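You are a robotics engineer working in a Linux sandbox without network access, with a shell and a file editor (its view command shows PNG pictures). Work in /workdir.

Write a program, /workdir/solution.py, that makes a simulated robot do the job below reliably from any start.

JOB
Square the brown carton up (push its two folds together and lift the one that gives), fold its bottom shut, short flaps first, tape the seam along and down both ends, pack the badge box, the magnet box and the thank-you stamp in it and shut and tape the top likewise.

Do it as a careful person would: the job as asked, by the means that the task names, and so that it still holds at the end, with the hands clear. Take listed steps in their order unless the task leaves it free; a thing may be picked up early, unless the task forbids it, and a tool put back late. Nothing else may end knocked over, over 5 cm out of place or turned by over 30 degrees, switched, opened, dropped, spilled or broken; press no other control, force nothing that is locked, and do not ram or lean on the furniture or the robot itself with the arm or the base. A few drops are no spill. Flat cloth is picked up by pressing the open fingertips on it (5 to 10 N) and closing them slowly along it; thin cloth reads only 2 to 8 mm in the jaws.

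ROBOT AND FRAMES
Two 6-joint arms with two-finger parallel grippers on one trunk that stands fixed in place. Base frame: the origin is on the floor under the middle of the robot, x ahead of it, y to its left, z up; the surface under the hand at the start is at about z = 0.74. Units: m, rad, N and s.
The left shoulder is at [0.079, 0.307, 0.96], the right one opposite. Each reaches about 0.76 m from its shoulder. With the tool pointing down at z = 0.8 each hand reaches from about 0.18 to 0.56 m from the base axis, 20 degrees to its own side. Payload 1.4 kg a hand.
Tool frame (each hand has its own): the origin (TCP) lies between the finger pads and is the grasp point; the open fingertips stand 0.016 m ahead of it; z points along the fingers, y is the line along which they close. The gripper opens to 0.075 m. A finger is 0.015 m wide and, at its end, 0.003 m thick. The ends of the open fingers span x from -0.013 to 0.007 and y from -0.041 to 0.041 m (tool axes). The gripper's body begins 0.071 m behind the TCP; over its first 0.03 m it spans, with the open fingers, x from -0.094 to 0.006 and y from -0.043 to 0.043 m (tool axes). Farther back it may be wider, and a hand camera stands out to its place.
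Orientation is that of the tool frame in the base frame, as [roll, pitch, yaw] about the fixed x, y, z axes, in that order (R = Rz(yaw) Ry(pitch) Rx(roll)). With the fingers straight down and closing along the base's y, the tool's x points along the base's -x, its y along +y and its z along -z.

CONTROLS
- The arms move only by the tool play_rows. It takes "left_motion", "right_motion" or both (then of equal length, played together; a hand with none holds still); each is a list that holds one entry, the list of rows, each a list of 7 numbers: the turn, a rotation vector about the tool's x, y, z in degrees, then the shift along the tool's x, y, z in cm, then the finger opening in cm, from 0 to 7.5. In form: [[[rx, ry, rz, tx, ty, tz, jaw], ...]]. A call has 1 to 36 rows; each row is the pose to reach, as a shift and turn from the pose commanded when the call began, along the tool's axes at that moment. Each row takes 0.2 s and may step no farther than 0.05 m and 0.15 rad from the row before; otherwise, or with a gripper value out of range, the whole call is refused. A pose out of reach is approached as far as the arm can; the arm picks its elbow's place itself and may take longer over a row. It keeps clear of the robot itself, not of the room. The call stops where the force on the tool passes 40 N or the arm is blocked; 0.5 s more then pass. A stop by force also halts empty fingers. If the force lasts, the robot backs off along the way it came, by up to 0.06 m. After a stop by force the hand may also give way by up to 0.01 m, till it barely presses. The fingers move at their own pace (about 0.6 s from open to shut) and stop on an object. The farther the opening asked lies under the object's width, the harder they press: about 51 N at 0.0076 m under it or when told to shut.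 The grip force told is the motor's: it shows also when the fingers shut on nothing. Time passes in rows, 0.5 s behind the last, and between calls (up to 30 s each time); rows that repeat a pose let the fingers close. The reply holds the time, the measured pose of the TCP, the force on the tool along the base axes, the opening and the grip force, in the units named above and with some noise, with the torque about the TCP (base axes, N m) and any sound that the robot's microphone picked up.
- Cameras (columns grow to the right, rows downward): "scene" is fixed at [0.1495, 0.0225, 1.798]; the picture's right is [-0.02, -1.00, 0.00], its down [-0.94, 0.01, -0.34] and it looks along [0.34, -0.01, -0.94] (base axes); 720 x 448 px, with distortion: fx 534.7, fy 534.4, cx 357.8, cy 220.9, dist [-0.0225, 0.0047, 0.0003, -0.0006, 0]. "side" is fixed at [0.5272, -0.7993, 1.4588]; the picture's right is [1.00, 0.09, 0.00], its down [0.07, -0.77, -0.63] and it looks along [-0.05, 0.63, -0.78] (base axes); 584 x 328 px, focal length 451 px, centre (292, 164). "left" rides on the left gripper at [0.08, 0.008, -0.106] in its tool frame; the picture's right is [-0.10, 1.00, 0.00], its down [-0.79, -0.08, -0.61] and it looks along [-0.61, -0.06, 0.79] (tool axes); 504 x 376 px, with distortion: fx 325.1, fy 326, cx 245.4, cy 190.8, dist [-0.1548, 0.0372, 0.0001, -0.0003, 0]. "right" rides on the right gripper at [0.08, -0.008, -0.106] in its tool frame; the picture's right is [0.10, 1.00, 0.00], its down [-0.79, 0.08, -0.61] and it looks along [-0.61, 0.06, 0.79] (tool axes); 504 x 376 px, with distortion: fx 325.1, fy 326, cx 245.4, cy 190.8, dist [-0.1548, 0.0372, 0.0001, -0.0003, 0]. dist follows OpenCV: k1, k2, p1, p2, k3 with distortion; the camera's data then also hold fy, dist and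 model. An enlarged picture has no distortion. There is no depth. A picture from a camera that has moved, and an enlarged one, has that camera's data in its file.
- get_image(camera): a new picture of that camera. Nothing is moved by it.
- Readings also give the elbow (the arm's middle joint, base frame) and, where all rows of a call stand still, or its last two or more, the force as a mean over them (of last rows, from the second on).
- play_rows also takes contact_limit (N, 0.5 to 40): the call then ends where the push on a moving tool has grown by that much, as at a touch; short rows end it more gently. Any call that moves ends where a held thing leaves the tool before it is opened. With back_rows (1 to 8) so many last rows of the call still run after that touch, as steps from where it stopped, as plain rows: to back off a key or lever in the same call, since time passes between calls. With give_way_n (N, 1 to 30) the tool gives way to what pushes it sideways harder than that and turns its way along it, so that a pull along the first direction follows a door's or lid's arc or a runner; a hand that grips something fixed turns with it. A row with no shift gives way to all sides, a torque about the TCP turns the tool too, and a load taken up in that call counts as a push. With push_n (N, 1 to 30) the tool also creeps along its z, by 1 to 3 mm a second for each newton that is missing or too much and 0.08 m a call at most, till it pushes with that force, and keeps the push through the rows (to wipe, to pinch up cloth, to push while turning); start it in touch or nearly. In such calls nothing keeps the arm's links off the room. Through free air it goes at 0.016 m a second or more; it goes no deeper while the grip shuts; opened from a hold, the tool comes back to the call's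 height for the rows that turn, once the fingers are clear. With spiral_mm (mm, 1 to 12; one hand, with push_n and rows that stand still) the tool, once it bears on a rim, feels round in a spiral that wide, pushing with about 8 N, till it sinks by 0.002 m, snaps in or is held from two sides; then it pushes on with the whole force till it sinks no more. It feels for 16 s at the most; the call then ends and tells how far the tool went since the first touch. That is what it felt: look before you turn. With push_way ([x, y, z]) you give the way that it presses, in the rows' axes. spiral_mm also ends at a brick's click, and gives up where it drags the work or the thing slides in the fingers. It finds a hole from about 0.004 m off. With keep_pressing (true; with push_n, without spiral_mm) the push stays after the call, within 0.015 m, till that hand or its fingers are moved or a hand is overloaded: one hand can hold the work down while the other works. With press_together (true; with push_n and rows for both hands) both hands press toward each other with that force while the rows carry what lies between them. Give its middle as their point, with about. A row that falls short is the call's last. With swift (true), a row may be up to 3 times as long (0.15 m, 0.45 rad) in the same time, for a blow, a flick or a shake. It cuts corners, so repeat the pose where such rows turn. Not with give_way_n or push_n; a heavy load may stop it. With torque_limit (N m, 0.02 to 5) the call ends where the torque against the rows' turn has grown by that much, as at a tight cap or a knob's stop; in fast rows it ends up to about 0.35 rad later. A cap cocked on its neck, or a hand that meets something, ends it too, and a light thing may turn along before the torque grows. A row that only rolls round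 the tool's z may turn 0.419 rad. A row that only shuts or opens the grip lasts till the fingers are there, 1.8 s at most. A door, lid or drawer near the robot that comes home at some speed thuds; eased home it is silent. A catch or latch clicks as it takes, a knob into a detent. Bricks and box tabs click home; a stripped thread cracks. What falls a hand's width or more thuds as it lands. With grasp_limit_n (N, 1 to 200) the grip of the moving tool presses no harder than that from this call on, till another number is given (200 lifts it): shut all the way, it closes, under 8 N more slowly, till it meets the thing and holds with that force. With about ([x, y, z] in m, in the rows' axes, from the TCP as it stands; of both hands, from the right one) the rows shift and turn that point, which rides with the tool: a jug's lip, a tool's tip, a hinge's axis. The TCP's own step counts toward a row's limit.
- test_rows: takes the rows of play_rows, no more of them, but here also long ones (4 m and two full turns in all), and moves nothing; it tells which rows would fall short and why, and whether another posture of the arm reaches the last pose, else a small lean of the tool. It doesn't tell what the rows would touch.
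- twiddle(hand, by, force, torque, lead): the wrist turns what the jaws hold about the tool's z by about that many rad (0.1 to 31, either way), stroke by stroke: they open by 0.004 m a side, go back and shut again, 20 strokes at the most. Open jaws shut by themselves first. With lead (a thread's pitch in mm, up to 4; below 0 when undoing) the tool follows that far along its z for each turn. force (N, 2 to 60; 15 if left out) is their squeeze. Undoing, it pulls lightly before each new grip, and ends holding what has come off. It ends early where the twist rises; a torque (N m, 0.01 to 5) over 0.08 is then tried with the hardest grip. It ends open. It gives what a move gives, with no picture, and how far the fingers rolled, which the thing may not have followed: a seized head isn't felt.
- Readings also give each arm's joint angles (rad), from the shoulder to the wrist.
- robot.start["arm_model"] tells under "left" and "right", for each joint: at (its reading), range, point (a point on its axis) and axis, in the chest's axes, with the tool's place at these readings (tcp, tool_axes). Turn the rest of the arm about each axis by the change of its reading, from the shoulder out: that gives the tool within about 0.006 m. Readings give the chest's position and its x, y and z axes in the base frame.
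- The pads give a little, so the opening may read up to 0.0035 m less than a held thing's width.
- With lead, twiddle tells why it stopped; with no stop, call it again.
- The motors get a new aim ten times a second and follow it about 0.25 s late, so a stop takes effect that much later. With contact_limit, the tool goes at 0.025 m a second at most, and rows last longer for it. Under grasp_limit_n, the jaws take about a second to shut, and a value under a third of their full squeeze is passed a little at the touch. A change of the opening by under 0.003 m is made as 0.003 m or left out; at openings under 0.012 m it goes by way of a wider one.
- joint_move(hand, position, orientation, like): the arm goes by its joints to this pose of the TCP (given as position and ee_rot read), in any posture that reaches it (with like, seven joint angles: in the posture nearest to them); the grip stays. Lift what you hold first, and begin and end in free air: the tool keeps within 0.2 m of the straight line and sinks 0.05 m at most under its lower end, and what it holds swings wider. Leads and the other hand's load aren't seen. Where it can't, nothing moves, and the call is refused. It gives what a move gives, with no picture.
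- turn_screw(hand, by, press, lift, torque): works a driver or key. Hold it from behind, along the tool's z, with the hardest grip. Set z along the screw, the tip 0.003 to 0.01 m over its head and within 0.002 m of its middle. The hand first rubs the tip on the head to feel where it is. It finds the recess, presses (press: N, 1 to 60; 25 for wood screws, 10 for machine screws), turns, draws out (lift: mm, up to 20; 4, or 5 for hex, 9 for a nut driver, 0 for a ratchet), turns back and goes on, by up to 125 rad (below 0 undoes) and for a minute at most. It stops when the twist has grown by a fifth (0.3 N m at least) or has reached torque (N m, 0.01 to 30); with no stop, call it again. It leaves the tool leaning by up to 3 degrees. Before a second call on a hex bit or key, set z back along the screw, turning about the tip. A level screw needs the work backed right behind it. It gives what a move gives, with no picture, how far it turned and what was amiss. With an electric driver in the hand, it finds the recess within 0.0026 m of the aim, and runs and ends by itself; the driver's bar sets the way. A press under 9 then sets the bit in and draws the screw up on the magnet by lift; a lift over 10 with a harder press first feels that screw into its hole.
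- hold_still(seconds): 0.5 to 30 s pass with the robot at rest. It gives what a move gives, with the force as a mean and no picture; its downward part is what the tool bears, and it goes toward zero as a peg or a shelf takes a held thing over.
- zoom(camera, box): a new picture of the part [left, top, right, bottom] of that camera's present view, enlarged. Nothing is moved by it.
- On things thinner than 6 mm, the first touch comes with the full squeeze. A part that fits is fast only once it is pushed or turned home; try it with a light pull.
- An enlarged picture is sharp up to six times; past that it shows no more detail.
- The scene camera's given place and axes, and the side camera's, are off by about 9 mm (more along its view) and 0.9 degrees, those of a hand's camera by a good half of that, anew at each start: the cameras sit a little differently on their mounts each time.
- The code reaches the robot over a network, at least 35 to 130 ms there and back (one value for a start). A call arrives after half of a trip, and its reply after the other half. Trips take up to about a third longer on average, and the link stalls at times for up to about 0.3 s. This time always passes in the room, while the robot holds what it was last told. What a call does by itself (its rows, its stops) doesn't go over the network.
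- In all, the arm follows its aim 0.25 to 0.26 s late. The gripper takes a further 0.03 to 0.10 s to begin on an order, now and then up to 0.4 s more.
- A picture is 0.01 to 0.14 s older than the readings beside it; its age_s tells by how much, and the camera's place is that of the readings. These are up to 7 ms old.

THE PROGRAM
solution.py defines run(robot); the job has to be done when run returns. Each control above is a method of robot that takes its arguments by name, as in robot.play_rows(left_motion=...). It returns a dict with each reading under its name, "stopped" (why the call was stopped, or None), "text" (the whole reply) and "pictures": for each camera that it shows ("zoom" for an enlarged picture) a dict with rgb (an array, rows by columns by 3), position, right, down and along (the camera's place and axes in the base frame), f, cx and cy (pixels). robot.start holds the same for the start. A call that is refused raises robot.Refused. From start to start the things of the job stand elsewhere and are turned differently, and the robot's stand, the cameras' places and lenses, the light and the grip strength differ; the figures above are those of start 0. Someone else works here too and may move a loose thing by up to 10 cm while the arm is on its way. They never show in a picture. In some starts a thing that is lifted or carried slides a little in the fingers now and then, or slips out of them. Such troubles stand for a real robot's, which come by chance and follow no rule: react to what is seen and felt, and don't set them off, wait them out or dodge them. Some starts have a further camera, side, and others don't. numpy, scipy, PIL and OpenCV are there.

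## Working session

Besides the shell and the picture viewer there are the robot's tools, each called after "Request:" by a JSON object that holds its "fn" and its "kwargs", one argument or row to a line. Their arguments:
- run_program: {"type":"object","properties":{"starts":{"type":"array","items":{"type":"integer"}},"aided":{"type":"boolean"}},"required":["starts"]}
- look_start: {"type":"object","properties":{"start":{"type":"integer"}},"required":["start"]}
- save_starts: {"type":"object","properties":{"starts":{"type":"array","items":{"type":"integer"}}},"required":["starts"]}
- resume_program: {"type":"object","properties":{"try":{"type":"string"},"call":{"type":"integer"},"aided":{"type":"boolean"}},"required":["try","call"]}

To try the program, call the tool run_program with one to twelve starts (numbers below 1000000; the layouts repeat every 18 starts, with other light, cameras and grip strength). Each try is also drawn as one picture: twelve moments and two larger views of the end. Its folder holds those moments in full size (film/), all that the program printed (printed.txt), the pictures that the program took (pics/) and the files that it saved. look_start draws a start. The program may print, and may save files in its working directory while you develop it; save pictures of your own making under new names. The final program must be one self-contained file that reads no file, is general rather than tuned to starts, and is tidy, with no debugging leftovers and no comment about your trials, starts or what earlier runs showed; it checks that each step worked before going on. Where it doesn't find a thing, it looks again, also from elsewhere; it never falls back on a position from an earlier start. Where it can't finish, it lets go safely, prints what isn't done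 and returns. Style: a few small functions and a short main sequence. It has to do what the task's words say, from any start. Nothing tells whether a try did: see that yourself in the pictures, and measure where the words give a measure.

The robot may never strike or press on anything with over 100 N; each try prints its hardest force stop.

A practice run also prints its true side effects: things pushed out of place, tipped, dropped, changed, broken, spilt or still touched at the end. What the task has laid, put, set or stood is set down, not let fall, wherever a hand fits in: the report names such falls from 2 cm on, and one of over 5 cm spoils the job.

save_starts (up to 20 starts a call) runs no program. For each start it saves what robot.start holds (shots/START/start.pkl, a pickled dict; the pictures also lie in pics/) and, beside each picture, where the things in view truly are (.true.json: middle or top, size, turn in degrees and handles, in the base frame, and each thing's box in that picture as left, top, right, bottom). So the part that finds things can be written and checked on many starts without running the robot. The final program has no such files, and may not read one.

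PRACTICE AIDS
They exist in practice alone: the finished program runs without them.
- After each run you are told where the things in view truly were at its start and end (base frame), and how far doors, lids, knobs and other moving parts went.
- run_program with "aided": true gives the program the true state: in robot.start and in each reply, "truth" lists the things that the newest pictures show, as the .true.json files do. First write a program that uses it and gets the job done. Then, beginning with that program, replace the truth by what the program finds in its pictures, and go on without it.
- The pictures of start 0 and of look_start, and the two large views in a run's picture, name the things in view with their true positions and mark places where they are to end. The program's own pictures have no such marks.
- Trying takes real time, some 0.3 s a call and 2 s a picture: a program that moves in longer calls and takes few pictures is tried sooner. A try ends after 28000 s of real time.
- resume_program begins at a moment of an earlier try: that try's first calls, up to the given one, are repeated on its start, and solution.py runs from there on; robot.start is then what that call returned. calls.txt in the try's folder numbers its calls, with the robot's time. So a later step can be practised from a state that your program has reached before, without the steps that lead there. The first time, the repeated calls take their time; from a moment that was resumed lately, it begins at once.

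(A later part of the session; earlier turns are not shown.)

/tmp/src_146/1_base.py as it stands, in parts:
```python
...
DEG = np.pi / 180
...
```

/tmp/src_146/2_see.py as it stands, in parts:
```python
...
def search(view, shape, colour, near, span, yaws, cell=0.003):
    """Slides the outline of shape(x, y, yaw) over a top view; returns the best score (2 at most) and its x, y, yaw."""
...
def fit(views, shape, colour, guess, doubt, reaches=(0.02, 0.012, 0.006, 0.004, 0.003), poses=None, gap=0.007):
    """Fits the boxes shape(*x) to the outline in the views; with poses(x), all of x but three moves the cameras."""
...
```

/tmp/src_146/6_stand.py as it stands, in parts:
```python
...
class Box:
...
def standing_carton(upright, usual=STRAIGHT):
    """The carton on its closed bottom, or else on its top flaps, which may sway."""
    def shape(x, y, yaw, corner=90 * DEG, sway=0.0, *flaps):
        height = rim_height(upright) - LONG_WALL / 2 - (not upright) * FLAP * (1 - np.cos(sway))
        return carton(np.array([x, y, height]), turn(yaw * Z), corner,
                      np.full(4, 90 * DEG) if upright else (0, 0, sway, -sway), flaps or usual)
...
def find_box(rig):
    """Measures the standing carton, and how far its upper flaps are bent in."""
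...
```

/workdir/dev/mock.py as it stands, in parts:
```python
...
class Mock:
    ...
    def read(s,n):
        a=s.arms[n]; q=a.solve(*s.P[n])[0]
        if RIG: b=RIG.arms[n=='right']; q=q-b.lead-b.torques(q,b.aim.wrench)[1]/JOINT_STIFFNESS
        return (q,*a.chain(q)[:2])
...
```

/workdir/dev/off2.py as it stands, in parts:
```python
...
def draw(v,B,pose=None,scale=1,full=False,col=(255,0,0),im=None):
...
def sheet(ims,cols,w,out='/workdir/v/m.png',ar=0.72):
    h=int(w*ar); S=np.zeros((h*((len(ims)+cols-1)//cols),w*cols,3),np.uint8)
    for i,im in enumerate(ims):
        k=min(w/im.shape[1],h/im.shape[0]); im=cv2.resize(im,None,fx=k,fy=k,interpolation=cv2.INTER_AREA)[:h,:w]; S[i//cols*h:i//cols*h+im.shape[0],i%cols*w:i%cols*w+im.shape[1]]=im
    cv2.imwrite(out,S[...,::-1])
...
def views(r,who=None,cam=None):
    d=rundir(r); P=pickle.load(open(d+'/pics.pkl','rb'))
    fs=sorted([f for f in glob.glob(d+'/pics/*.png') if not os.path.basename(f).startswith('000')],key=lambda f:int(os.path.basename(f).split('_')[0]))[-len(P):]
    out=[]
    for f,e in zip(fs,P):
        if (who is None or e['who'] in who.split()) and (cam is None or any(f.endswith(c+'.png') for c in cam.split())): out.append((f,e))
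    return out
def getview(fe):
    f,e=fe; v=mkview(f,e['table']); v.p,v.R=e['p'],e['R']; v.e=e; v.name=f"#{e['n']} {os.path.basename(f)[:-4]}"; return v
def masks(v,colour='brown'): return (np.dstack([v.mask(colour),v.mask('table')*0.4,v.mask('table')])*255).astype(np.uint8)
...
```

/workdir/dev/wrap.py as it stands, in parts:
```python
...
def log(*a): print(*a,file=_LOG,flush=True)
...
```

```bash
cd /workdir; cat src/6_stand.py; awk '/^== stand/{f=1} f' runs/147_start113/log.txt | cut -c1-190 | grep -v "let_go\|back_off\|withdraw" | head -75
```

```text
# ---- standing the carton up and moving it

WORK_PLACES = {False: np.array([0.357, -0.032, 17 * DEG]), True: np.array([0.385, -0.04, 19.5 * DEG])}
SAG = 12 * DEG
SQUEEZE = 6


class Box:
    """The standing carton: the middle of its rim, and its directions along and across the seam."""

    def __init__(self, place, rim):
        self.place, self.short_flaps, self.long_flaps = place, (95, 95), (90, 90)
        self.c, self.u, self.v = np.array([place[0], place[1], rim]), heading(place[2]), heading(place[2] + np.pi / 2)

    def at(self, u, v, z):
        return self.c + u * self.u + v * self.v + z * Z


def rim_height(upright):
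    return TABLE + LONG_WALL + (CARD if upright else FLAP + 0.0005)


def standing_carton(upright, usual=STRAIGHT):
    """The carton on its closed bottom, or else on its top flaps, which may sway."""
    def shape(x, y, yaw, corner=90 * DEG, sway=0.0, *flaps):
        height = rim_height(upright) - LONG_WALL / 2 - (not upright) * FLAP * (1 - np.cos(sway))
        return carton(np.array([x, y, height]), turn(yaw * Z), corner,
                      np.full(4, 90 * DEG) if upright else (0, 0, sway, -sway), flaps or usual)
    return shape


def flap_angle(view, box, out, usual, start=-1.0, least=0.095):
    """A flap's angle, going by the dashes of corrugation on its edge; usual if it lies too flat to show them."""
    along, hinge, half, most = (box.u, WIDTH / 2, 0.1, 80) if abs(out @ box.v) > 0.5 else (box.v, LENGTH / 2, 0.068, 59)
    angles, steps = np.arange(-25, most)[:, None, None] * DEG, np.arange(start * half, half, 0.001)[:, None]
    pixels = view.project(box.c + steps * along + (hinge - FLAP * np.sin(angles)) * out + FLAP * np.cos(angles) * Z)
    light, card = np.log(sample(view.light, pixels) + 1), cv2.blur(sample(view.mask('brown'), pixels), (19, 1)) > 0.5
    dashes = np.median(cv2.dilate(card * np.abs(light - cv2.blur(light, (19, 1))), np.ones((5, 1))), 1)
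    return angles.flat[dashes.argmax()] / DEG if dashes.max() > least else usual


def find_box(rig):
    """Measures the standing carton, and how far its upper flaps are bent in."""
    (x, y, yaw), shape = rig.places['carton'], standing_carton(rig.upright)
    rig.rest()
    view = rig.overview(np.array([x, y, TABLE + 0.1]), 0.55)
    evidence, fits = view.mask('brown') - view.mask('table'), []
    for long_flaps in (0, 0), (0, 45), (45, 0), (45, 45), (90, 90):
        rest = np.radians([90, 0, rig.short_flaps, rig.short_flaps, *long_flaps])
        place = search(view, lambda *place: shape(*place, *rest), 'brown', np.array([x, y]), 0.13,
                       yaw + np.arange(-32, 33, 4) * DEG)[1]
        fits.append(fit([view], shape, 'brown', np.r_[place, rest], [0.02, 0.02, 0.1, 0.1, 0.05, 0.1, 0.1, 0.25, 0.25]))
    found = max(fits, key=lambda found: (paint(evidence.shape, view.project(shape(*found.x))) * evidence).sum())
    note('box', found.x, found.seen, found.matched)  #dev
    check(found.seen > 0.25 and found.matched > 0.6, 'the carton does not stand as it should')
    rig.places['carton'] = found.x[:3]
    box = Box(found.x[:3], rim_height(rig.upright))
    box.short_flaps = [flap_angle(view, box, side * box.u, rig.short_flaps, least=0.15) for side in (1, -1)]
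    box.long_flaps = [flap_angle(view, box, side * box.v, max(fitted / DEG, 45))
                      for side, fitted in zip((1, -1), found.x[7:])]
    note('flaps', np.round(box.short_flaps + box.long_flaps))  #dev
    return box


def follow_box(rig, box):
    """Measures the shut carton again while the hands are on it; None if it is not about there."""
    view, guess = rig.overview(box.c, 0.5), np.r_[box.c[:2], box.place[2], 90 * DEG, 0, SHUT]
    found = fit([view], standing_carton(rig.upright), 'brown', guess,
                [0.015, 0.012, 0.04, 0.03, 0.1] + [0.01] * 4, (0.035, 0.025, 0.015, 0.008, 0.004, 0.003))
    note('box', found.x, found.seen, found.matched)  #dev
    if found.seen < 0.22 or found.matched < 0.55:
        return None
    box = Box(found.x[:3], box.c[2])
    check(all(flap_angle(view, box, side * box.v, 90, 0, 0.18) == 90 for side in (1, -1)), 'a long flap is not shut')
    return box


def tip_up(rig, place):
    """Tips the carton up onto its top flaps by a bottom flap, and turns it lengthwise."""
    arm, goal = rig.right, WORK_PLACES[False]
    held = np.array([-LONG_WALL / 2 - 0.058, 0, (WIDTH + CARD) / 2])
    foot = np.array([LONG_WALL / 2 + FLAP, 0, -WIDTH / 2 - CARD])
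    start = on_table(place) + turn(place[2] * Z) @ held

    def standing(sag=0.0, lift=0.0):
        R = turn(goal[2] * Z) @ turn(sag * X)
        hinge = Box(goal, rim_height(False)).at(0, -(WIDTH + CARD) / 2, lift)
        return Aim(hinge + 0.058 * R[:, 2], R @ frame(lean(X, 22), Y))

    def tipped(share):
        yaw, pitch = place[2] + (goal[2] - 90 * DEG - place[2]) * share ** 1.5, (28 + 62 * share) * DEG
        height = (turn(pitch * Y) @ (held - foot))[2] + min(0.022, 0.1 * share)
        return Aim(on_table(start + (standing(SAG).p - start) * [share ** 2, share, 0], height),
                   turn(yaw * Z) @ turn((pitch + SAG * share) * Y) @ frame(heading(22 * DEG), -Z))

    pinch = Aim(on_table(start, 0.18) + 0.008 * heading(place[2]), tipped(0).R, OPEN)
    before = pinch._replace(p=pinch.p - 0.055 * pinch.R[:, 2] * [1, 1, 0])
    rig.travel({arm: before._replace(p=before.p + 0.12 * Z)})
    rig.go(arm, before, pinch, step=0.02)
    rig.grip([arm], 0)
    check(arm.gap > 0.001, 'the flap is not in the fingers')
    rig.go(arm, *map(tipped, np.linspace(0, 1, 13)[1:]), standing(SAG, 0.022), step=0.015, swing=0.07, hold=0)
    rig.go(arm, standing(SAG, 0.004), standing(), step=0.006, swing=0.05)
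    rig.grip([arm], 0.03)
    rig.shift({arm: 0.05 * Z})


def find_stance(rig, *guesses):
    """Which of several shapes, each about at a place, the carton has; and its x, y and yaw then."""
    rig.rest()
    view, fits = rig.overview(on_table(rig.places['carton'], 0.1), 0.65), []
    for which, (shape, near) in enumerate(guesses):
        score, place = search(view, shape, 'brown', near[:2], 0.16, near[2] + np.arange(-40, 41, 4) * DEG)
        found = fit([view], shape, 'brown', np.r_[place, 90 * DEG], [0.02, 0.02, 0.1, 0.1])
        fits.append((2 * score + found.seen, which, found))
    _, which, found = max(fits)
    note('stance', [(round(s, 2), f.x.round(3), round(f.seen, 2), round(f.matched, 2)) for s, _, f in fits])  #dev
    check(found.seen > 0.24 and found.matched > 0.5, 'the carton does not stand as it should')
    rig.places['carton'] = found.x[:3]
    return which, found.x[:3]


def stand(rig):
    """Stands the carton bottom up."""
    for _ in range(3):
        stands, place = find_stance(rig, (lambda x, y, yaw, corner=90 * DEG: lying_carton(x, y, yaw, corner),
                                          rig.places['carton']), (standing_carton(False), WORK_PLACES[False]))
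        if stands:
            return
        tip_up(rig, place)
    raise Trouble('the carton does not stay on end')


def on_walls(rig, pose, force=0.0, gap=0.0, up=0.0):
    """Both hands on the long walls; pose gives the x, y, yaw and height of the point between them, and their lean."""
    v, leg = heading(pose[2] + np.pi / 2), {}
    for arm in rig.arms:
        side = arm.side * v
        point = on_table(pose, pose[3] + up) + (WIDTH / 2 + CARD + 0.002 + gap) * side
        leg[arm] = touch(point, turn(-pose[4] * DEG * v) @ frame(lean(-side, 36), v), -force * side, 0)
    return leg


def ahead_of(place, by):
    return place + np.r_[by * heading(place[2])[:2], 0]


def carry(rig, poses):
    """Squeezes the long walls between the sides of the shut fingertips, about which the carton can swing."""
    hands, first, last = partial(on_walls, rig), poses[0], poses[-1]
    rig.travel(hands(first, 0, 0.07, 0.04))
    rig.move([hands(first, 0, 0.03), hands(first, 0, 0.008)], step=0.02)
    rig.settle(rig.arms)
    rig.move([hands(first, 2), hands(first, SQUEEZE)], rows=3)
    try:
        check(abs(rig.span() - WIDTH - 0.01) < 0.014, 'the carton is not between the hands')
        rig.move([hands(pose, SQUEEZE) for pose in poses[1:]], step=0.008, swing=0.07, hold=2)
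    finally:
        rig.move([hands(last, 2), hands(last, 0, 0.005)], rows=2, hold=0)
    rig.move([hands(last, 0, 0.03), hands(last, 0, 0.07, 0.04)], hold=0)


def slide(rig, start, goal, choice=0):
    """Slides the standing carton, holding it wherever along its walls suits both arms."""
    def ease(way):
        legs = on_walls(rig, way[0], 0, 0.07, 0.04), on_walls(rig, way[0]), on_walls(rig, way[-1])
        return min(0.2, *(arm.ease([leg[arm]]) + grace for leg, grace in zip(legs, (0.3, 0, 0.3)) for arm in rig.arms))

    height = rim_height(rig.upright) - TABLE - 0.03
    ways = [[(*ahead_of(place, by), height, forwards) for place in np.linspace(start, goal, 3)]
            for by, forwards in ((0, 25), (-0.03, 35), (0.03, 15), (0.04, 35), (-0.06, 35), (0.06, 10))]
    carry(rig, sorted(ways, key=ease, reverse=True)[choice])
    rig.places['carton'] = goal


def bring_to_work_place(rig):
    """Slides the standing carton to where both arms can work on it."""
    goal, misses = WORK_PLACES[rig.upright], 0
    for left in range(4, -1, -1):
        box = find_box(rig)
        if (np.abs(box.place - goal) < np.array([0.008, 0.01, 2.5 * DEG]) * (1 + 0.5 * (left < 3))).all():
            return box
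        check(left, 'the carton could not be brought to its place')
        try:
            slide(rig, box.place, goal, misses)
        except OutOfReach:
            misses += 1
            rig.withdraw()
== stand #168 264s C[397 -10 818] el0 az87 W92 B0/0/0/0 T0/0/1/0
#169 pic scene find_stance
  stance [(4.67, array([ 0.398, -0.013, -0.056,  1.593]), 0.92, 0.98), (1.84, array([ 0.391, -0.001, -0.054,  1.564]), 0.26, 0.86)]
#170 269s tip_up |r[263 -20 1027] e[-2 1 -5]2d F[1 1 2] g75 C[397 -10 818] el0 az87 W92 B0/0/0/0 T0/0/1/0
#171 272s tip_up |r[310 -2 911] e[-1 1 -2]0d F[-1 -2 0] g75 C[397 -10 818] el0 az87 W92 B0/0/0/0 T0/0/1/0
#172 273s tip_up |r[314 5 921] e[3 7 7]2d F[-1 -1 1] g3 C[405 -8 823] el-5 az86 W93 B0/0/0/-19 T0/0/5/0
#173 278s tip_up |r[322 -65 1023] e[-69 50 41]55d F[-2 -2 -3] g3 q[52 2 91 60 106 -16] dq[28 -7 1 5 26 -28] sent[51 3 90 61 105 -16] C[296 -63 899] el-60 az60 W90 B0/0/0/-6 T0/0/1/0
#174 282s tip_up |r[388 -115 977] e[0 -3 -3]1d F[0 0 0] g3 C[351 -34 886] el-87 az18 W90 B0/0/0/-7 T0/0/1/0
#175 284s tip_up |r[383 -98 963] e[-2 5 4]2d F[-2 -1 0] g3 C[351 -28 866] el-90 az18 W90 B0/0/0/-2 T0/0/1/0
#176 286s tip_up |r[386 -103 963] e[0 1 3]0d F[-1 -2 0] g30 C[351 -28 866] el-90 az18 W90 B0/0/0/-4 T0/0/1/0
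#177 287s tip_up |r[391 -102 1012] e[5 2 2]2d F[-2 -1 -3] g30 C[351 -28 866] el-90 az18 W90 B0/0/0/-4 T0/0/1/0
#178 289s rest C[351 -28 866] el-90 az18 W90 B0/0/0/-4 T0/0/1/0
#179 pic scene find_stance
  stance [(1.76, array([ 0.366, -0.044,  0.303,  1.55 ]), 0.45, 0.98), (3.36, array([ 0.354, -0.031,  0.305,  1.565]), 0.33, 0.42)]
  TROUBLE stand the carton does not stand as it should
#184 pic scene find_stance
  stance [(1.78, array([ 0.366, -0.043,  0.303,  1.548]), 0.47, 1.0), (3.38, array([ 0.354, -0.031,  0.305,  1.565]), 0.34, 0.42)]
  TROUBLE stand the carton does not stand as it should
#189 pic scene find_stance
  stance [(1.77, array([ 0.366, -0.044,  0.303,  1.55 ]), 0.46, 0.98), (3.38, array([ 0.354, -0.031,  0.308,  1.561]), 0.36, 0.44)]
  TROUBLE stand the carton does not stand as it should
#194 pic scene find_stance
  stance [(1.77, array([ 0.366, -0.043,  0.303,  1.549]), 0.45, 0.98), (3.37, array([ 0.354, -0.031,  0.304,  1.567]), 0.34, 0.45)]
  TROUBLE stand the carton does not stand as it should
#199 pic scene find_stance
  stance [(1.77, array([ 0.366, -0.044,  0.304,  1.55 ]), 0.46, 0.98), (3.36, array([ 0.354, -0.031,  0.304,  1.564]), 0.33, 0.43)]
  TROUBLE stand the carton does not stand as it should
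#204 pic scene find_stance
  stance [(1.77, array([ 0.366, -0.044,  0.304,  1.55 ]), 0.46, 1.0), (3.36, array([ 0.354, -0.031,  0.305,  1.564]), 0.34, 0.43)]
  TROUBLE stand the carton does not stand as it should
#209 pic scene find_stance
  stance [(1.78, array([ 0.366, -0.044,  0.303,  1.55 ]), 0.46, 0.98), (3.35, array([ 0.354, -0.031,  0.306,  1.564]), 0.33, 0.43)]
  TROUBLE stand the carton does not stand as it should
== FAILED stand
```

```bash
cd /workdir; cat src/2_see.py src/3_look.py
```

```text
# ---- seeing

CORNERS = np.array([[i, j, k] for i in (-1, 1) for j in (-1, 1) for k in (-1, 1)]) / 2
EDGES = np.array([(a, a | b) for a in range(8) for b in (1, 2, 4) if not a & b])
SCENE_DOUBT = np.r_[0.01, 0.01, 0.02, [0.012] * 3]


def ramp(value, low, high):
    return np.clip((value - low) / (high - low), 0, 1).astype(np.float32)


class View:
    """A picture without distortion, its camera's pose, and its colours relative to the table's."""

    def __init__(self, picture, table=None):
        self.K = np.array([[picture['f'], 0, picture['cx']], [0, picture.get('fy', picture['f']), picture['cy']],
                           [0, 0, 1]])
        rgb = np.ascontiguousarray(picture['rgb'])
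        if picture.get('dist') is not None:
            rgb = cv2.undistort(rgb, self.K, np.array(picture['dist'], float))
        u, _, v = np.linalg.svd(np.column_stack([picture['right'], picture['down'], picture['along']]))
        self.p, self.R = self.given = np.array(picture['position'], float), u @ v
        self.arm = None
        image = cv2.GaussianBlur(rgb.astype(np.float32), (0, 0), 0.8) + 4
        self.light = image.mean(2)
        warm = np.log(image[..., 0] / image[..., 2])
        green = np.log(image[..., 1] / np.sqrt(image[..., 0] * image[..., 2]))
        if table is None:
            plain = (self.light > 50) & (np.abs(green) < 0.1) & (warm > -0.6)
            plain &= warm < np.percentile(warm[plain], 3) + 0.09
            table = np.median(warm[plain]), np.median(green[plain])
        self.table, self.warm, self.green = table, warm - table[0], green - table[1]

    def mask(self, colour):
        """How well each pixel fits a colour, from 0 to 1."""
        warm, green = self.warm, self.green
        if colour == 'table':
            return ramp(warm, 0.15, 0.09) * ramp(warm, -0.25, -0.15) * ramp(np.abs(green), 0.11, 0.08)
        if colour == 'brown':
            return ramp(warm, 0.42, 0.56) * ramp(np.abs(green), 0.25, 0.18)
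        if colour == 'pink':
            return ramp(green, -0.1, -0.18)
        if colour == 'teal':
            return ramp(green, 0.09, 0.16) * ramp(warm, 0.15, 0)
        return np.maximum(self.mask('brown'), self.mask('teal'))

    def ride_on(self, arm):
        p, R = arm.chain(arm.read)[:2]
        self.arm, self.q, self.wrench = arm, arm.read, arm.aim.wrench
        self.mount = R.T @ (self.given[0] - p), R.T @ self.given[1]
        self.p, self.R = self.placed(arm.error)

    def placed(self, error):
        """The camera's true pose if the scene camera, or the arm it rides on, has this error."""
        if self.arm is None:
            return self.given[0] + error[:3], turn(error[3:]) @ self.given[1]
        p, R = self.arm.actual(self.q, self.wrench, error)
        return p + R @ (self.mount[0] + error[18:21]), R @ turn(error[21:]) @ self.mount[1]

    def project(self, points, pose=None):
        p, R = pose or (self.p, self.R)
        ahead = (points - p) @ R
        return ahead[..., :2] / np.maximum(ahead[..., 2:], 0.01) * self.K[[0, 1], [0, 1]] + self.K[:2, 2]


def sample(image, pixels):
    pixels = pixels.astype(np.float32)
    return cv2.remap(image, pixels[..., 0], pixels[..., 1], cv2.INTER_LINEAR, borderValue=0)


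def cuboid(centre, R, size):
    return centre + (CORNERS * size) @ R.T


def paint(shape, corners):
    """A mask of the boxes whose corners lie at these pixels."""
    mask = np.zeros(shape, np.uint8)
    for box in corners:
        cv2.fillConvexPoly(mask, cv2.convexHull(np.clip(box * 16, -2e6, 2e6).astype(np.int32)), 1, shift=4)
    return mask


def search(view, shape, colour, near, span, yaws, cell=0.003):
    """Slides the outline of shape(x, y, yaw) over a top view; returns the best score (2 at most) and its x, y, yaw."""
    boxes = shape(near[0], near[1], 0)
    level = (boxes[..., 2].max() + TABLE) / 2
    half = int((np.linalg.norm(boxes[..., :2] - near[:2], axis=2).max() + boxes[..., 2].max() - TABLE) / cell) + 6
    steps = np.arange(-half - int(span / cell), half + int(span / cell) + 1) * cell
    grid = np.dstack([*np.meshgrid(near[0] + steps, near[1] + steps), np.full((len(steps),) * 2, level)])
    pixels = view.project(grid)
    table = sample(view.mask('table'), pixels)
    thing = cv2.morphologyEx(sample(view.mask(colour), pixels), cv2.MORPH_CLOSE, np.ones((13, 13))) * (1 - table)
    best = -np.inf, None
    for yaw in yaws:
        rays = shape(near[0], near[1], yaw) - view.p
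        flat = view.p[:2] + rays[..., :2] * (level - view.p[2]) / rays[..., 2:]
        inside = paint((2 * half + 1,) * 2, (flat - near[:2]) / cell + half)
        ring = cv2.dilate(inside, np.ones((9, 9), np.uint8)) - inside
        template = (inside / inside.sum() - ring / ring.sum()).astype(np.float32)
        _, score, _, at = cv2.minMaxLoc(cv2.matchTemplate(thing - table, template, cv2.TM_CCORR))
        if score > best[0]:
            best = score, np.r_[near[:2] + steps[np.array(at) + half], yaw]
    return best


def outline(view, boxes, pose, gap):
    """Points on the boxes' outline in the picture: which they are, their pixels and their outward normals."""
    corners = view.project(boxes, pose)
    height, width = view.warm.shape
    covered = paint((2 * height, 2 * width), 2 * corners + 0.5)
    lengths = np.linalg.norm(boxes[:, EDGES[:, 0]] - boxes[:, EDGES[:, 1]], axis=2).ravel()
    counts = np.ceil(lengths / gap - 0.6).astype(int)
    edge = np.repeat(np.arange(counts.size), counts)
    share = (np.arange(edge.size) - np.repeat(np.cumsum(counts) - counts, counts) + 0.5) / counts[edge]
    box, (start, end) = edge // 12, EDGES[edge % 12].T
    pixels = view.project(on_edges(boxes, box, start, end, share), pose)
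    normals = (corners[box, end] - corners[box, start])[:, ::-1] * [1, -1]
    normals /= np.linalg.norm(normals, axis=1)[:, None] + 1e-9
    normals *= np.sign(((pixels - corners[box].mean(1)) * normals).sum(1))[:, None]
    keep = np.einsum('nkc,nc->nk', corners[box] - pixels[:, None], normals).max(1) < 0.05
    keep &= (pixels > 3).all(1) & (pixels < [width - 4, height - 4]).all(1)
    for distance in (1, 4):
        beyond = np.round(2 * (pixels + distance * normals) + 0.5).astype(int)
        keep &= covered[np.clip(beyond[:, 1], 0, 2 * height - 1), np.clip(beyond[:, 0], 0, 2 * width - 1)] == 0
    return [part[keep] for part in (box, start, end, share)], pixels[keep], normals[keep]


def on_edges(boxes, box, start, end, share):
    return boxes[box, start] + share[:, None] * (boxes[box, end] - boxes[box, start])


def find_edges(thing, table, pixels, normals, reach):
    """Where the thing gives way to bare table, along each normal; and whether it does."""
    steps = np.arange(-int(reach) - 5, int(reach) + 6.0)
    inner, outer = (sample(mask, pixels[:, None] + steps[:, None] * normals[:, None]) for mask in (thing, table))
    inner, outer = (np.lib.stride_tricks.sliding_window_view(line, 11, 1) for line in (inner, outer))
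    score = np.minimum(inner[..., :4].mean(2), outer[..., 7:].mean(2))
    best, each = np.argmax(score - 0.15 * np.abs(steps[5:-5]) / reach, 1), np.arange(len(pixels))
    offsets = steps[5:-5][best] + (inner - outer)[each, best].sum(1) / 2
    return pixels + offsets[:, None] * normals, score[each, best] > 0.5


Fit = namedtuple('Fit', 'x doubt seen matched')


def fit(views, shape, colour, guess, doubt, reaches=(0.02, 0.012, 0.006, 0.004, 0.003), poses=None, gap=0.007):
    """Fits the boxes shape(*x) to the outline in the views; with poses(x), all of x but three moves the cameras."""
    guess, doubt, count = np.array(guess, float), np.array(doubt, float), 3 if poses else len(guess)
    poses = poses or (lambda x: [(view.p, view.R) for view in views])
    masks, x = [(view.mask(colour), view.mask('table')) for view in views], guess
    for reach in reaches:
        boxes, edges, total = shape(*x[:count]), [], 0
        for view, mask, pose in zip(views, masks, poses(x)):
            scale = norm(boxes.mean((0, 1)) - pose[0]) / view.K[0, 0]
            which, pixels, normals = outline(view, boxes, pose, gap)
            found, good = find_edges(*mask, pixels, normals, max(3, reach / scale)) if len(pixels) else (pixels, [])
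            edges.append(([part[good] for part in which], found[good], scale * normals[good]))
            total += len(pixels)

        def misses(x):
            boxes = shape(*x[:count])
            return np.concatenate([((view.project(on_edges(boxes, *which), pose) - found) * normals).sum(1)
                                   for view, pose, (which, found, normals) in zip(views, poses(x), edges)])

        miss, change = misses(x), np.zeros(len(x))
        slopes = np.column_stack([(misses(x + 1e-3 * step) - miss) / 1e-3 for step in np.diag(doubt)])
        for spread in np.geomspace(reach, reach / 4, 5):
            weights = 1 / (1 + ((miss + slopes @ change) / spread) ** 2) ** 2 / max(reach / 3, 0.002) ** 2
            certainty = slopes.T @ (weights[:, None] * slopes) + np.eye(len(x))
            change = np.linalg.solve(certainty, -slopes.T @ (weights * miss) - (x - guess) / doubt)
        x = x + change * doubt
    good = int((np.abs(miss + slopes @ change) < 0.002).sum())
    return Fit(x, doubt * np.sqrt(np.diag(np.linalg.inv(certainty))), good / max(total, 1), good / max(len(miss), 1))


# ---- the shapes of the things

LENGTH, WIDTH, FLAP, CARD = 0.22, 0.15, 0.075, 0.0035
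LONG_WALL, SHORT_WALL = 0.101, 0.094
STRAIGHT, SHUT = np.zeros(4), np.radians([95, 95, 90, 90])
FLAT = 2 * DEG
Item = namedtuple('Item', 'name colour size')
MAGNET = Item('magnet box', 'teal', (0.085, 0.045, 0.035))
BADGE = Item('badge box', 'pink', (0.075, 0.05, 0.03))
STAMP = Item('thank-you stamp', 'brown', (0.06, 0.04, 0.025))
ITEMS = MAGNET, BADGE, STAMP


def carton(centre, R, corner=90 * DEG, lower=STRAIGHT, upper=STRAIGHT):
    """Walls and flaps as boxes. R's columns run along, across and up it; flaps go by walls +x, -x, +y, -y."""
    across, boxes = heading(corner), []
    walls = ((LENGTH / 2 * X, across, cross(across, Z), WIDTH, SHORT_WALL),
             (-LENGTH / 2 * X, across, cross(Z, across), WIDTH, SHORT_WALL),
             (WIDTH / 2 * across, X, Y, LENGTH, LONG_WALL), (-WIDTH / 2 * across, X, -Y, LENGTH, LONG_WALL))
    for (middle, along, out, width, height), *folds in zip(walls, lower, upper):
        middle = middle + CARD / 2 * out
        boxes.append(cuboid(middle, np.column_stack([along, out, Z]), (width, CARD, height)))
        for end, fold in zip((-Z, Z), folds):
            flap = end * np.cos(fold) - out * np.sin(fold)
            boxes.append(cuboid(middle + end * height / 2 + 0.038 * flap,
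                                np.column_stack([along, cross(flap, along), flap]), (width - 0.007, CARD, FLAP)))
    return centre + np.array(boxes) @ R.T


def lying_carton(x, y, yaw, corner=FLAT):
    """The carton on its long wall; yaw points from its bottom to its top."""
    up = heading(yaw)
    centre = np.array([x, y, TABLE + CARD + WIDTH / 2 * np.sin(corner)])
    return carton(centre, np.column_stack([cross(up, Z), Z, up]), corner)


def item_shape(item):
    return lambda x, y, yaw: cuboid([x, y, TABLE + item.size[2] / 2], turn(yaw * Z), item.size)[None]


# ---- finding things, and finding out how the arms and cameras are off

CAMERA = np.array([0.08, 0, -0.106])
GAZE = frame([-0.42, 0, 0.91], Y)
MIDDLE = np.array([0.4, -0.1, TABLE])
CLOSE = 0.012, 0.008, 0.005, 0.003


def gaze(target, eye, roll):
    """The aim that has the hand's camera at eye and target in its picture, above the fingers."""
    towards = unit(target - eye)
    R = turn(roll * DEG * towards) @ frame(towards, cross(Z, towards + 0.3 * X)) @ GAZE.T
    return Aim(eye - R @ CAMERA, R)


def survey_aims(arm, target, count=9):
    """Safe poses that show target, as different from each other as the joints allow."""
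    random, aims, joints = np.random.default_rng(0), [], []
    for _ in range(1500):
        eye = np.array([random.uniform(0.15, 0.45), arm.side * random.uniform(-0.15, 0.35), random.uniform(0.95, 1.15)])
        aim = gaze(target, eye, random.uniform(-150, 150))
        hand = aim.p + np.vstack([HAND_OUTLINE, TIP]) @ aim.R.T
        if hand[:, 0].max() < 0.5 and hand[:, 2].min() > 0.87 and (arm.side * hand[:, 1]).min() > -0.17 \
                and aim.p[0] > 0.22 and norm((aim.p - arm.shoulder)[:2]) > 0.2 and arm.ease([aim]) > 0.1:
            aims.append(aim)
            joints.append(arm.motors(aim)[0] * [1, 1, 1, 1, 2, 1])
    joints = np.array(joints)
    distances = np.array([norm(aim.p - target) for aim in aims])
    chosen = [int(np.argmin(distances))]
    while len(chosen) < count:
        apart = np.linalg.norm(joints[:, None] - joints[chosen], axis=2).min(1)
        chosen.append(int(np.argmax(apart / distances)))
    return [aims[i] for i in sorted(chosen, key=lambda i: joints[i][5])]


def spot(view, shape, colour, near, span, yaws, least=1.0):
    """The x, y and yaw of a thing within span of near, or None if the view does not show it."""
    score, place = search(view, shape, colour, near, span, yaws)
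    if score < least:
        return None
    found = fit([view], shape, colour, place, [0.01, 0.01, 0.15], CLOSE, gap=0.005)
    return found.x if found.seen > 0.3 else None


def views_around(rig, arm):
    """The scene camera's view, and then more from a hand's camera and from above while that arm is out of the way."""
    rig.rest()
    yield rig.overview()
    for y in (0.2, 0.6, 0.33, -0.1, 0.46, 0.06):
        target, eye = np.array([0.42, arm.side * y, TABLE]), np.array([0.27, arm.side * (0.12 + 0.6 * y), 1.15])
        aim, = arm.easiest([gaze(target, eye, arm.side * roll)] for roll in (90, -90))
        rig.travel({arm: aim._replace(jaw=OPEN)}, hold=1)
        yield rig.overview()
        yield rig.look(arm)


def find(rig, arm, name, spotter):
    """Looks for a thing, from one place after the other."""
    for view in views_around(rig, arm):
        place = spotter(view)
        if place is not None:
            return place
    raise Trouble(f'the {name} is nowhere to be seen')


def slot_darkness(view, x, y, yaw):
    """How dark the slots between the upper flaps are, if the flat carton lies this way round."""
    along, across = np.meshgrid(np.r_[-0.115:-0.06:0.005, 0.06:0.115:0.005], np.arange(-0.012, 0.012, 0.001))
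    up = heading(yaw)
    points = [x, y, TABLE + 0.01] + along[..., None] * up + (0.035 + across[..., None]) * cross(Z, up)
    light = sample(view.light, view.project(points)) + 1
    return np.median(1 - light.min(0) / np.median(light, 0))


def fit_flat(view, place):
    """The flat carton's x, y and yaw, or None; the camera may be nearer or farther than it is said to be."""
    found = fit([view], lying_carton, 'brown', np.r_[place, 0], [0.02, 0.02, 0.1, 0.02],
                poses=lambda x: [(view.p + x[3] * unit(on_table(place) - view.p), view.R)])
    return found.x[:3] if found.seen > 0.3 else None


def spot_flat(view):
    score, place = search(view, lying_carton, 'brown', MIDDLE, 0.35, np.arange(-90, 90, 5) * DEG)
    place = fit_flat(view, place) if score > 1 else None
    if place is None:
        return None
    yaw = max((place[2], wrap(place[2] + np.pi)), key=lambda yaw: slot_darkness(view, *place[:2], yaw))
    return np.r_[place[:2], yaw]


def find_flat(rig):
    """The flat carton's x, y and yaw, and an enlarged view of it."""
    place = find(rig, rig.right, 'carton', spot_flat)
    rig.rest()
    view = rig.overview(on_table(place), 0.55)
    place = fit_flat(view, place)
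    check(place is not None, 'the carton does not lie flat where it was seen')
    return place, view


def on_table(place, height=0.0):
    return np.array([place[0], place[1], TABLE + height])


def survey(rig, arm, target):
    views = []
    for aim in survey_aims(arm, target):
        try:
            rig.swing(arm, aim)
        except rig.robot.Refused:
            continue
        rig.go(arm, aim, hold=0)
        views.append(rig.look(arm))
    rig.swing(arm, arm.home)
    return views


def calibrate(rig):
    """Looks at the flat carton from many sides and works out how the arms and cameras differ from their readings."""
    for arm in rig.arms:
        rig.swing(arm, arm.home)
    place, view = find_flat(rig)
    views = [view] + survey(rig, rig.left, on_table(place)) + survey(rig, rig.right, on_table(place))
    later = fit_flat(rig.overview(on_table(place), 0.55), place)
    check(later is not None and norm((later - place) * [1, 1, 0.2]) < 0.002, 'the carton moved while it was measured')

    def errors(x):
        return dict(zip((None, rig.left, rig.right), np.split(x[3:], [6, 6 + len(ARM_DOUBT)])))

    found = fit(views, lying_carton, 'brown', np.r_[place, np.zeros(6 + 2 * len(ARM_DOUBT))],
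                np.r_[0.03, 0.03, 0.1, SCENE_DOUBT, ARM_DOUBT, ARM_DOUBT],
                (0.05, 0.04, 0.03, 0.02, 0.012, 0.006, 0.004, 0.003),
                lambda x: [view.placed(errors(x)[view.arm]) for view in views])
    note('cal', found, views=views, poses=[view.placed(errors(found.x)[view.arm]) for view in views])  #dev
    check(found.matched > 0.6 and found.seen > 0.3, 'the cameras do not agree on where the carton is')
    rig.scene_error, rig.left.error, rig.right.error = errors(found.x).values()
    rig.places['carton'] = found.x[:3]
    for arm in rig.arms:
        rig.swing(arm, arm.home)
```

```bash
cd /workdir; grep -A3 "^  cal" runs/147_start113/log.txt | cut -c1-260 | head -8; for s in 102 103 104 105 106 107 108 109 110 111 112; do echo -n "$s: "; grep "stance" runs/147_start$s/log.txt | grep -v pic | sed -n 2p | grep -o "), 0\.[0-9]*, [01]\.[0-9]*)" | tail -1 | tr '\n' ' '; grep "^  box" runs/147_start$s/log.txt | head -3 | awk '{printf "%.2f/%.2f ", $(NF-1), $NF}'; echo; done
cat > /tmp/t4.py <<'E'
exec(open('dev/off2.py').read())
V=[getview(fe) for fe in views('147:113','find_stance')]
v=V[1]; shape=standing_carton(False)
f=fit([v],shape,'brown',np.r_[0.354,-0.031,0.305,90*DEG],[0.02,0.02,0.1,0.1]); print(f)
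B=shape(*f.x)
im=draw(v,B,scale=1.2); m=cv2.resize(masks(v),None,fx=1.2,fy=1.2); m=draw(v,B,scale=1.2,im=m,col=(0,255,0))
sheet([im,m],2,700,ar=1)
E
python3 /tmp/t4.py
```

```text
  cal seen 0.75 matched 0.96 z [-0.3 0.3 1.5 0.6 -0.4 0.4 0.0 1.2 -3.4 0.0 0.6 -0.4 0.7 -0.5 -0.2 -0.8 -1.4 0.2 -0.4 -2.6 0.3 -0.7 -0.4 0.4 0.6 0.5 1.7 -0.5 1.0 0.0 0.0 -0.4 -0.6 0.5 -0.8 -0.1 -0.2 0.2 0.3 -0.6 -2.5 0.4 -2.0 0.1 -1.0 1.1 -0.8 -0.0]
  gauge [-9.3 -0.6 -0.5]
#62 50s calibrate C[387 -297 746] el0 az63 W2 B0/0/0/0 T0/0/0/0
#63 51s calibrate C[387 -297 746] el0 az63 W2 B0/0/0/0 T0/0/0/0
102: ), 0.71, 0.79) 0.00/0.00 0.00/0.00 0.00/0.00 
103: ), 0.62, 0.74) 0.00/0.00 0.00/0.00 0.00/0.00 
104: ), 0.59, 0.83) 0.00/0.00 0.00/0.00 0.00/0.00 
105: ), 0.7, 0.73) 0.00/0.00 0.00/0.00 0.00/0.00 
106: ), 0.74, 0.78) 0.00/0.00 0.00/0.00 0.00/0.00 
107: ), 0.61, 0.71) 0.00/0.00 0.00/0.00 0.00/0.00 
108: ), 0.68, 0.76) 0.00/0.00 0.00/0.00 0.00/0.00 
109: ), 0.67, 0.75) 0.00/0.00 0.00/0.00 0.00/0.00 
110: ), 0.68, 0.77) 0.00/0.00 0.00/0.00 0.00/0.00 
111: ), 0.51, 0.73) 0.00/0.00 0.00/0.00 0.00/0.00 
112: ), 0.53, 0.76) 0.00/0.00 0.00/0.00 0.00/0.00 
Fit(x=array([ 0.354, -0.031,  0.305,  1.564]), doubt=array([0.   , 0.   , 0.006, 0.012]), seen=0.32996632996632996, matched=0.4224137931034483)
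```

View /workdir/v/m.png

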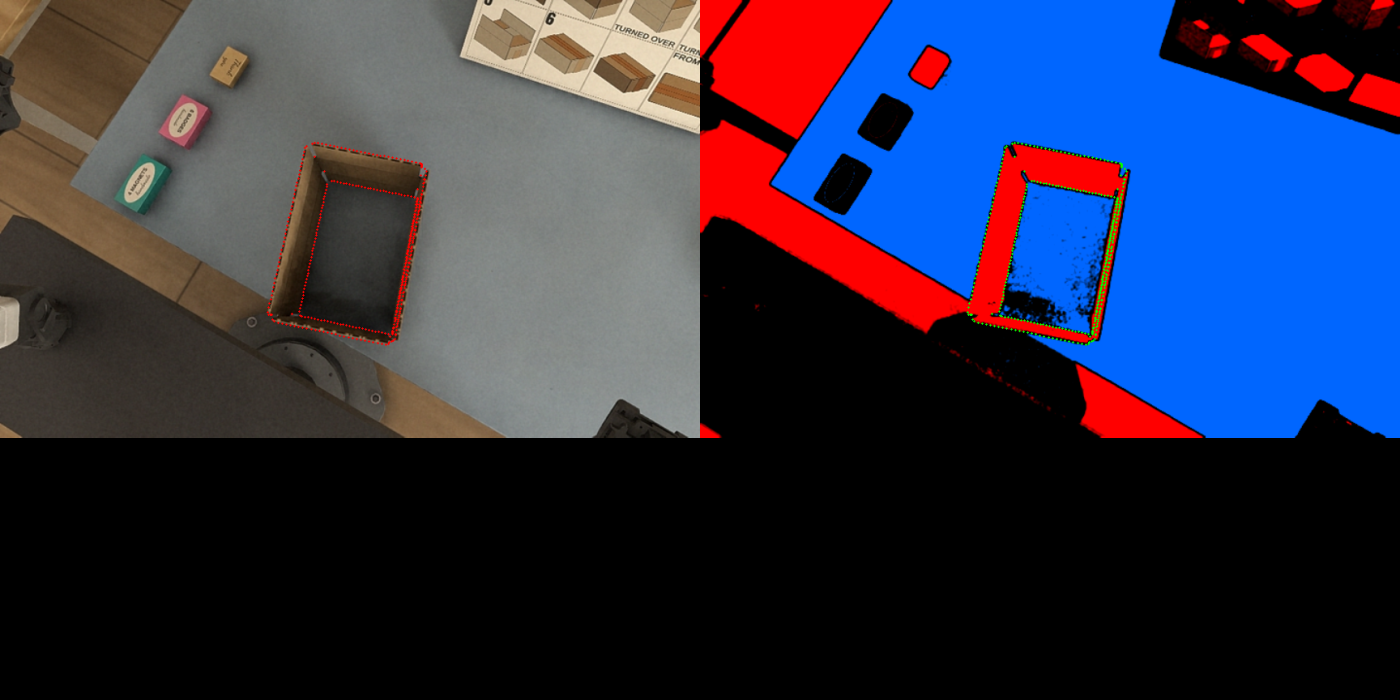

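```bash
cd /workdir; grep -n "find_stance" src/*.py | cut -c1-150; cat > /tmp/t5.py <<'E'
import re,glob,numpy as np
rows=[];box=[]
for f in sorted(glob.glob('runs/1[0-4]*/log.txt')):
    L=open(f).read().split('\n')
    for i,l in enumerate(L):
        if l.startswith('  stance'):
            m=re.findall(r'\(([-\d.]+), array\(\[([^\]]*)\]\), ([\d.]+), ([\d.]+)\)',l)
            m=sorted([(float(a),float(c),float(d),k) for k,(a,b,c,d) in enumerate(m)],reverse=True)
            if m: rows.append((*m[0],m[1][0] if len(m)>1 else 0,f[5:-8],'TROUBLE' in L[i+1]))
        if l.startswith('  box') and 'find_box' in L[i-1]:
            box.append((l,f[5:-8],'TROUBLE' in L[i+1]))
print(len(rows))
seen=set()
for r in sorted(rows)[:60]:
    if (r[5],r[3]) not in seen: print(r); seen.add((r[5],r[3]))
print(box[0][0])
B=[]
for l,f,t in box:
    m=re.search(r'seen ([\d.]+) matched ([\d.]+)',l) or re.search(r'([\d.]+)[/ ]+([\d.]+)\s*$',l)
    if m: B.append((float(m[2]),float(m[1]),f,t))
print(len(B),sorted(B)[:12]); print(sorted(B,key=lambda b:b[1])[:8])
E
python3 /tmp/t5.py
cat >> /tmp/t4.py <<'E'
class R_:
    places={'carton':np.array([0.354,-0.031,0.305])}; upright=False; short_flaps=0
    rest=staticmethod(lambda:None); overview=staticmethod(lambda *a:v)
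note=print
b=find_box(R_)
E
python3 /tmp/t4.py
```

```text
src/6_stand.py:110:def find_stance(rig, *guesses):
src/6_stand.py:128:        stands, place = find_stance(rig, (lambda x, y, yaw, corner=90 * DEG: lying_carton(x, y, yaw, corner),
src/8_turn.py:30:        on_end, place = find_stance(rig, *((shape, rig.places['carton']) for shape in shapes))
362
(3.02, 0.41, 0.58, 1, 1.29, '107_start31', False)
(3.05, 0.44, 0.8, 1, 2.47, '109_start36', False)
(3.08, 0.53, 0.9, 0, 1.99, '109_start36', False)
(3.14, 0.42, 0.59, 1, 1.09, '126_start69', False)
(3.22, 0.55, 0.75, 1, 1.62, '120_start62', False)
(3.25, 0.61, 0.75, 1, 1.66, '133_start94', False)
(3.28, 0.51, 0.73, 1, 1.64, '147_start111', False)
(3.29, 0.63, 0.72, 1, 1.42, '121_start61', False)
(3.31, 0.69, 0.88, 0, 2.87, '107_start31', False)
(3.34, 0.53, 0.76, 1, 1.83, '147_start112', False)
(3.34, 0.64, 0.89, 1, 1.29, '126_start77', False)
(3.35, 0.33, 0.43, 1, 1.78, '147_start113', True)
(3.36, 0.36, 0.67, 1, 2.24, '133_start101', False)
(3.36, 0.55, 0.77, 0, 2.94, '147_start112', False)
(3.39, 0.61, 0.85, 1, 1.68, '109_start40', False)
(3.4, 0.62, 0.85, 1, 1.14, '107_start32', False)
(3.43, 0.59, 0.91, 0, 1.37, '126_start77', False)
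(3.44, 0.53, 0.8, 1, 2.51, '109_start38', False)
(3.55, 0.59, 0.69, 1, 1.51, '120_start61', False)
(3.56, 0.6, 0.71, 1, 1.68, '107_start35', False)
(3.57, 0.72, 0.78, 1, 1.53, '109_start41', False)
(3.59, 0.58, 0.73, 0, 3.44, '126_start71', False)
(3.62, 0.74, 0.91, 1, 2.91, '147_start107', False)
(3.63, 0.59, 0.83, 1, 2.29, '147_start104', False)
(3.64, 0.67, 0.8, 0, 3.34, '147_start107', False)
(3.65, 0.62, 0.92, 0, 1.3, '107_start32', False)
(3.66, 0.62, 0.96, 0, 3.05, '126_start69', False)
(3.67, 0.62, 0.73, 1, 1.92, '126_start71', False)
(3.69, 0.79, 0.93, 0, 3.26, '120_start51', False)
(3.71, 0.55, 0.6, 1, 2.16, '107_start26', False)
(3.71, 0.59, 0.73, 1, 2.71, '107_start33', False)
(3.71, 0.62, 0.7, 1, 1.7, '126_start72', False)
(3.72, 0.55, 0.68, 1, 3.61, '109_start47', False)
(3.73, 0.62, 0.81, 1, 2.3, '126_start68', False)
(3.79, 0.55, 0.68, 0, 2.96, '107_start33', False)
(3.8, 0.56, 0.64, 1, 2.48, '105_start20', False)
(3.8, 0.71, 0.81, 1, 2.34, '126_start76', False)
(3.81, 0.68, 0.77, 1, 1.83, '147_start110', False)
(3.84, 0.52, 0.7, 1, 2.29, '121_start65', False)
(3.84, 0.76, 0.83, 0, 3.36, '107_start35', False)
  box [370 -27] [4 89 0 95 95 41 -6] 0.33 0.58 true C[418 60 770] el0 az19 W2 B0/90/0/0 T0/96/36/45
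1735 [(0.0, 0.0, '105_start21', False), (0.0, 0.0, '105_start21', False), (0.0, 0.0, '105_start21', False), (0.0, 0.0, '105_start21', False), (0.0, 0.0, '105_start21', False), (0.0, 0.0, '105_start21', False), (0.0, 0.0, '105_start21', False), (0.0, 0.0, '107_start25', False), (0.0, 0.0, '107_start25', False), (0.0, 0.0, '107_start25', False), (0.0, 0.0, '107_start29', False), (0.0, 0.0, '107_start29', False)]
[(1.0, 0.0, '105_start18', False), (1.0, 0.0, '105_start18', False), (1.0, 0.0, '105_start18', False), (2.0, 0.0, '105_start18', False), (2.0, 0.0, '105_start18', False), (1.0, 0.0, '105_start18', False), (1.0, 0.0, '105_start18', False), (1.0, 0.0, '105_start18', False)]
Fit(x=array([ 0.354, -0.031,  0.305,  1.564]), doubt=array([0.   , 0.   , 0.006, 0.012]), seen=0.32996632996632996, matched=0.4224137931034483)
box [ 0.35  -0.027  0.304  1.561  0.075 -0.029  0.039  0.065 -0.127] 0.6656441717791411 0.8611111111111112
flaps [ -3.   4.   0. -10.]
```

```bash
cd /workdir; cat src/8_turn.py; cat src/9_main.py; grep -h "^  stance" runs/109_start47/log.txt runs/126_start71/log.txt | cut -c1-200
cat > /tmp/t6.py <<'E'
import re,glob
B=[]
for f in sorted(glob.glob('runs/1[1-4]*/log.txt')):
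    L=open(f).read().split('\n')
    for i,l in enumerate(L):
        m=re.match(r'  box .*\] ([\d.]+) ([\d.]+) true',l)
        if m: B.append((float(m[2]),float(m[1]),f[5:-8],'find_box' in L[i-1],'TROUBLE' in L[i+1]))
F=[b for b in B if b[3]]
print(len(F),sorted(F)[:10]); print(sorted(F,key=lambda b:b[1])[:8])
E
python3 /tmp/t6.py
```

```text
# ---- turning the carton over

HALF_SIZE = np.array([LENGTH / 2 + CARD, (FLAP + LONG_WALL + CARD) / 2])


def carton_on_end(x, y, yaw, corner=90 * DEG):
    """The carton on a short wall; yaw points from its closed bottom to its open top."""
    centre = np.array([x, y, TABLE + HALF_SIZE[0]]) - (FLAP - CARD) / 2 * heading(yaw)
    R = turn(yaw * Z) @ turn(-90 * DEG * Y) @ turn((90 * DEG - corner) * Z)
    return carton(centre, R, corner, STRAIGHT, np.full(4, 90 * DEG))


def quarter_turn(rig, place, half, pivot, goal, forwards):
    """Lifts the carton by a pivot, from which it swings a quarter turn towards the robot, and sets it down at goal.

    Its half size, and the pivot's place from its middle, are given forwards and upwards."""
    start, end, top = ahead_of(place, pivot[0]), ahead_of(goal, -pivot[1]), norm(half + pivot) + 0.012
    carry(rig, [(*start, half[1] + pivot[1], forwards), (*(start + end) / 2, top, 30), (*end, top, 30),
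                (*end, half[0] + pivot[0] - 0.004, 30)])
    rig.places['carton'] = goal


def turn_over(rig):
    """Turns the carton over its near end, in two quarter turns."""
    goal = WORK_PLACES[True]
    for _ in range(6):
        shapes = standing_carton(rig.upright, STRAIGHT if rig.upright else SHUT), carton_on_end
        on_end, place = find_stance(rig, *((shape, rig.places['carton']) for shape in shapes))
        if on_end:
            rig.upright, rig.short_flaps = True, 0
            quarter_turn(rig, place, HALF_SIZE[::-1], np.array([0.014, 0]), goal, 0)
        elif rig.upright:
            return
        else:
            quarter_turn(rig, place, HALF_SIZE, np.array([0.075, 0.028]), goal - [0, 0, 12 * DEG], 30)
    raise Trouble('the carton could not be turned over')

# ---- the job

def back_off(rig):
    """Frees both hands, puts back what they hold, and brings them up and aside."""
    failures = Trouble, rig.robot.Refused
    for arm in rig.arms:
        if arm.gap < 0.015 or not arm.taken_from:
            arm.weight = 0.0
            with suppress(*failures):
                let_go(rig, arm, arm.gap + 0.01)
    rig.withdraw()
    for arm in sorted(rig.arms, key=lambda arm: bool(arm.taken_from)):
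        for _ in range(3):
            if arm.taken_from:
                with suppress(*failures):
                    put_back(rig, arm)
        with suppress(*failures):
            rig.swing(arm, arm.home)


def attempt(rig, step, tries=7):
    for _ in range(tries):
        try:
            step(rig)
            return True
        except (Trouble, rig.robot.Refused) as trouble:
            print(f'{step.__name__}: {trouble}')
            note('TROUBLE', step.__name__, trouble)  #dev
            back_off(rig)
    return False


JOB = (('measure the arms and cameras', calibrate),
       ('make room', clear_table),
       ('square the carton up', square),
       ('stand it bottom up', stand),
       ("fold the bottom's short flaps", fold_short_flaps),
       ("fold the bottom's long flaps", fold_long_flaps),
       ('tape the bottom', tape),
       ('turn the carton over', turn_over),
       ('pack the three things', pack),
       ("fold the top's short flaps", fold_short_flaps),
       ("fold the top's long flaps", fold_long_flaps),
       ('tape the top', tape))


def run(robot):
    rig = Rig(robot)
    for done, (_, step) in enumerate(JOB):
        if not attempt(rig, step):
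            print('Not done:', '; '.join(task for task, _ in JOB[done:]))
            return
    print('The carton is packed and taped shut.')
STEPS = 'calibrate clear_table square stand fold_short_flaps fold_long_flaps tape turn_over pack fold_short_flaps2 fold_long_flaps2 tape2'.split()  #dev
  stance [(4.58, array([ 0.385, -0.014,  0.048,  1.562]), 0.86, 0.92), (2.59, array([0.377, 0.02 , 0.049, 1.617]), 0.28, 0.65)]
  stance [(3.61, array([ 0.355, -0.058,  0.315,  1.595]), 0.52, 0.75), (3.72, array([ 0.355, -0.024,  0.304,  1.528]), 0.55, 0.68)]
  stance [(4.39, array([ 0.354, -0.039,  0.288,  1.527]), 0.81, 0.92), (2.88, array([ 0.338, -0.029,  0.279,  1.465]), 0.38, 0.75)]
  stance [(3.03, array([ 0.412, -0.062,  0.156,  1.567]), 0.45, 0.89), (4.46, array([ 0.389, -0.043,  0.134,  1.523]), 0.85, 0.94)]
  stance [(4.22, array([ 0.392, -0.04 ,  0.304,  1.615]), 0.63, 0.77), (2.83, array([ 0.37 , -0.033,  0.303,  1.452]), 0.34, 0.58)]
  stance [(4.08, array([ 0.397,  0.039, -0.031,  1.576]), 0.82, 0.99), (1.49, array([ 0.369,  0.042, -0.033,  1.783]), 0.17, 0.61)]
  stance [(1.92, array([ 0.482, -0.016,  0.301,  1.503]), 0.34, 0.99), (3.67, array([ 0.359, -0.03 ,  0.294,  1.584]), 0.62, 0.73)]
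  stance [(4.34, array([ 0.358, -0.033,  0.302,  1.531]), 0.87, 0.94), (3.45, array([ 0.335, -0.041,  0.301,  1.592]), 0.54, 0.78)]
  stance [(3.07, array([ 0.403, -0.033,  0.196,  1.513]), 0.35, 0.53), (3.75, array([ 0.379, -0.043,  0.129,  1.522]), 0.73, 0.87)]
  stance [(3.59, array([ 0.386, -0.039,  0.338,  1.675]), 0.58, 0.73), (3.44, array([ 0.366, -0.045,  0.334,  1.593]), 0.63, 0.8)]
996 [(0.72, 0.44, '120_start62', True, False), (0.73, 0.52, '147_start111', True, False), (0.74, 0.51, '147_start111', True, False), (0.75, 0.41, '120_start62', True, False), (0.76, 0.42, '120_start62', True, False), (0.76, 0.55, '120_start62', True, False), (0.77, 0.76, '126_start74', True, False), (0.78, 0.77, '126_start74', True, False), (0.79, 0.71, '120_start61', True, False), (0.79, 0.78, '126_start74', True, False)]
[(0.82, 0.38, '133_start94', True, False), (0.75, 0.41, '120_start62', True, False), (0.76, 0.42, '120_start62', True, False), (0.72, 0.44, '120_start62', True, False), (0.92, 0.5, '126_start69', True, False), (0.91, 0.5, '133_start100', True, False), (0.74, 0.51, '147_start111', True, False), (0.73, 0.52, '147_start111', True, False)]
```

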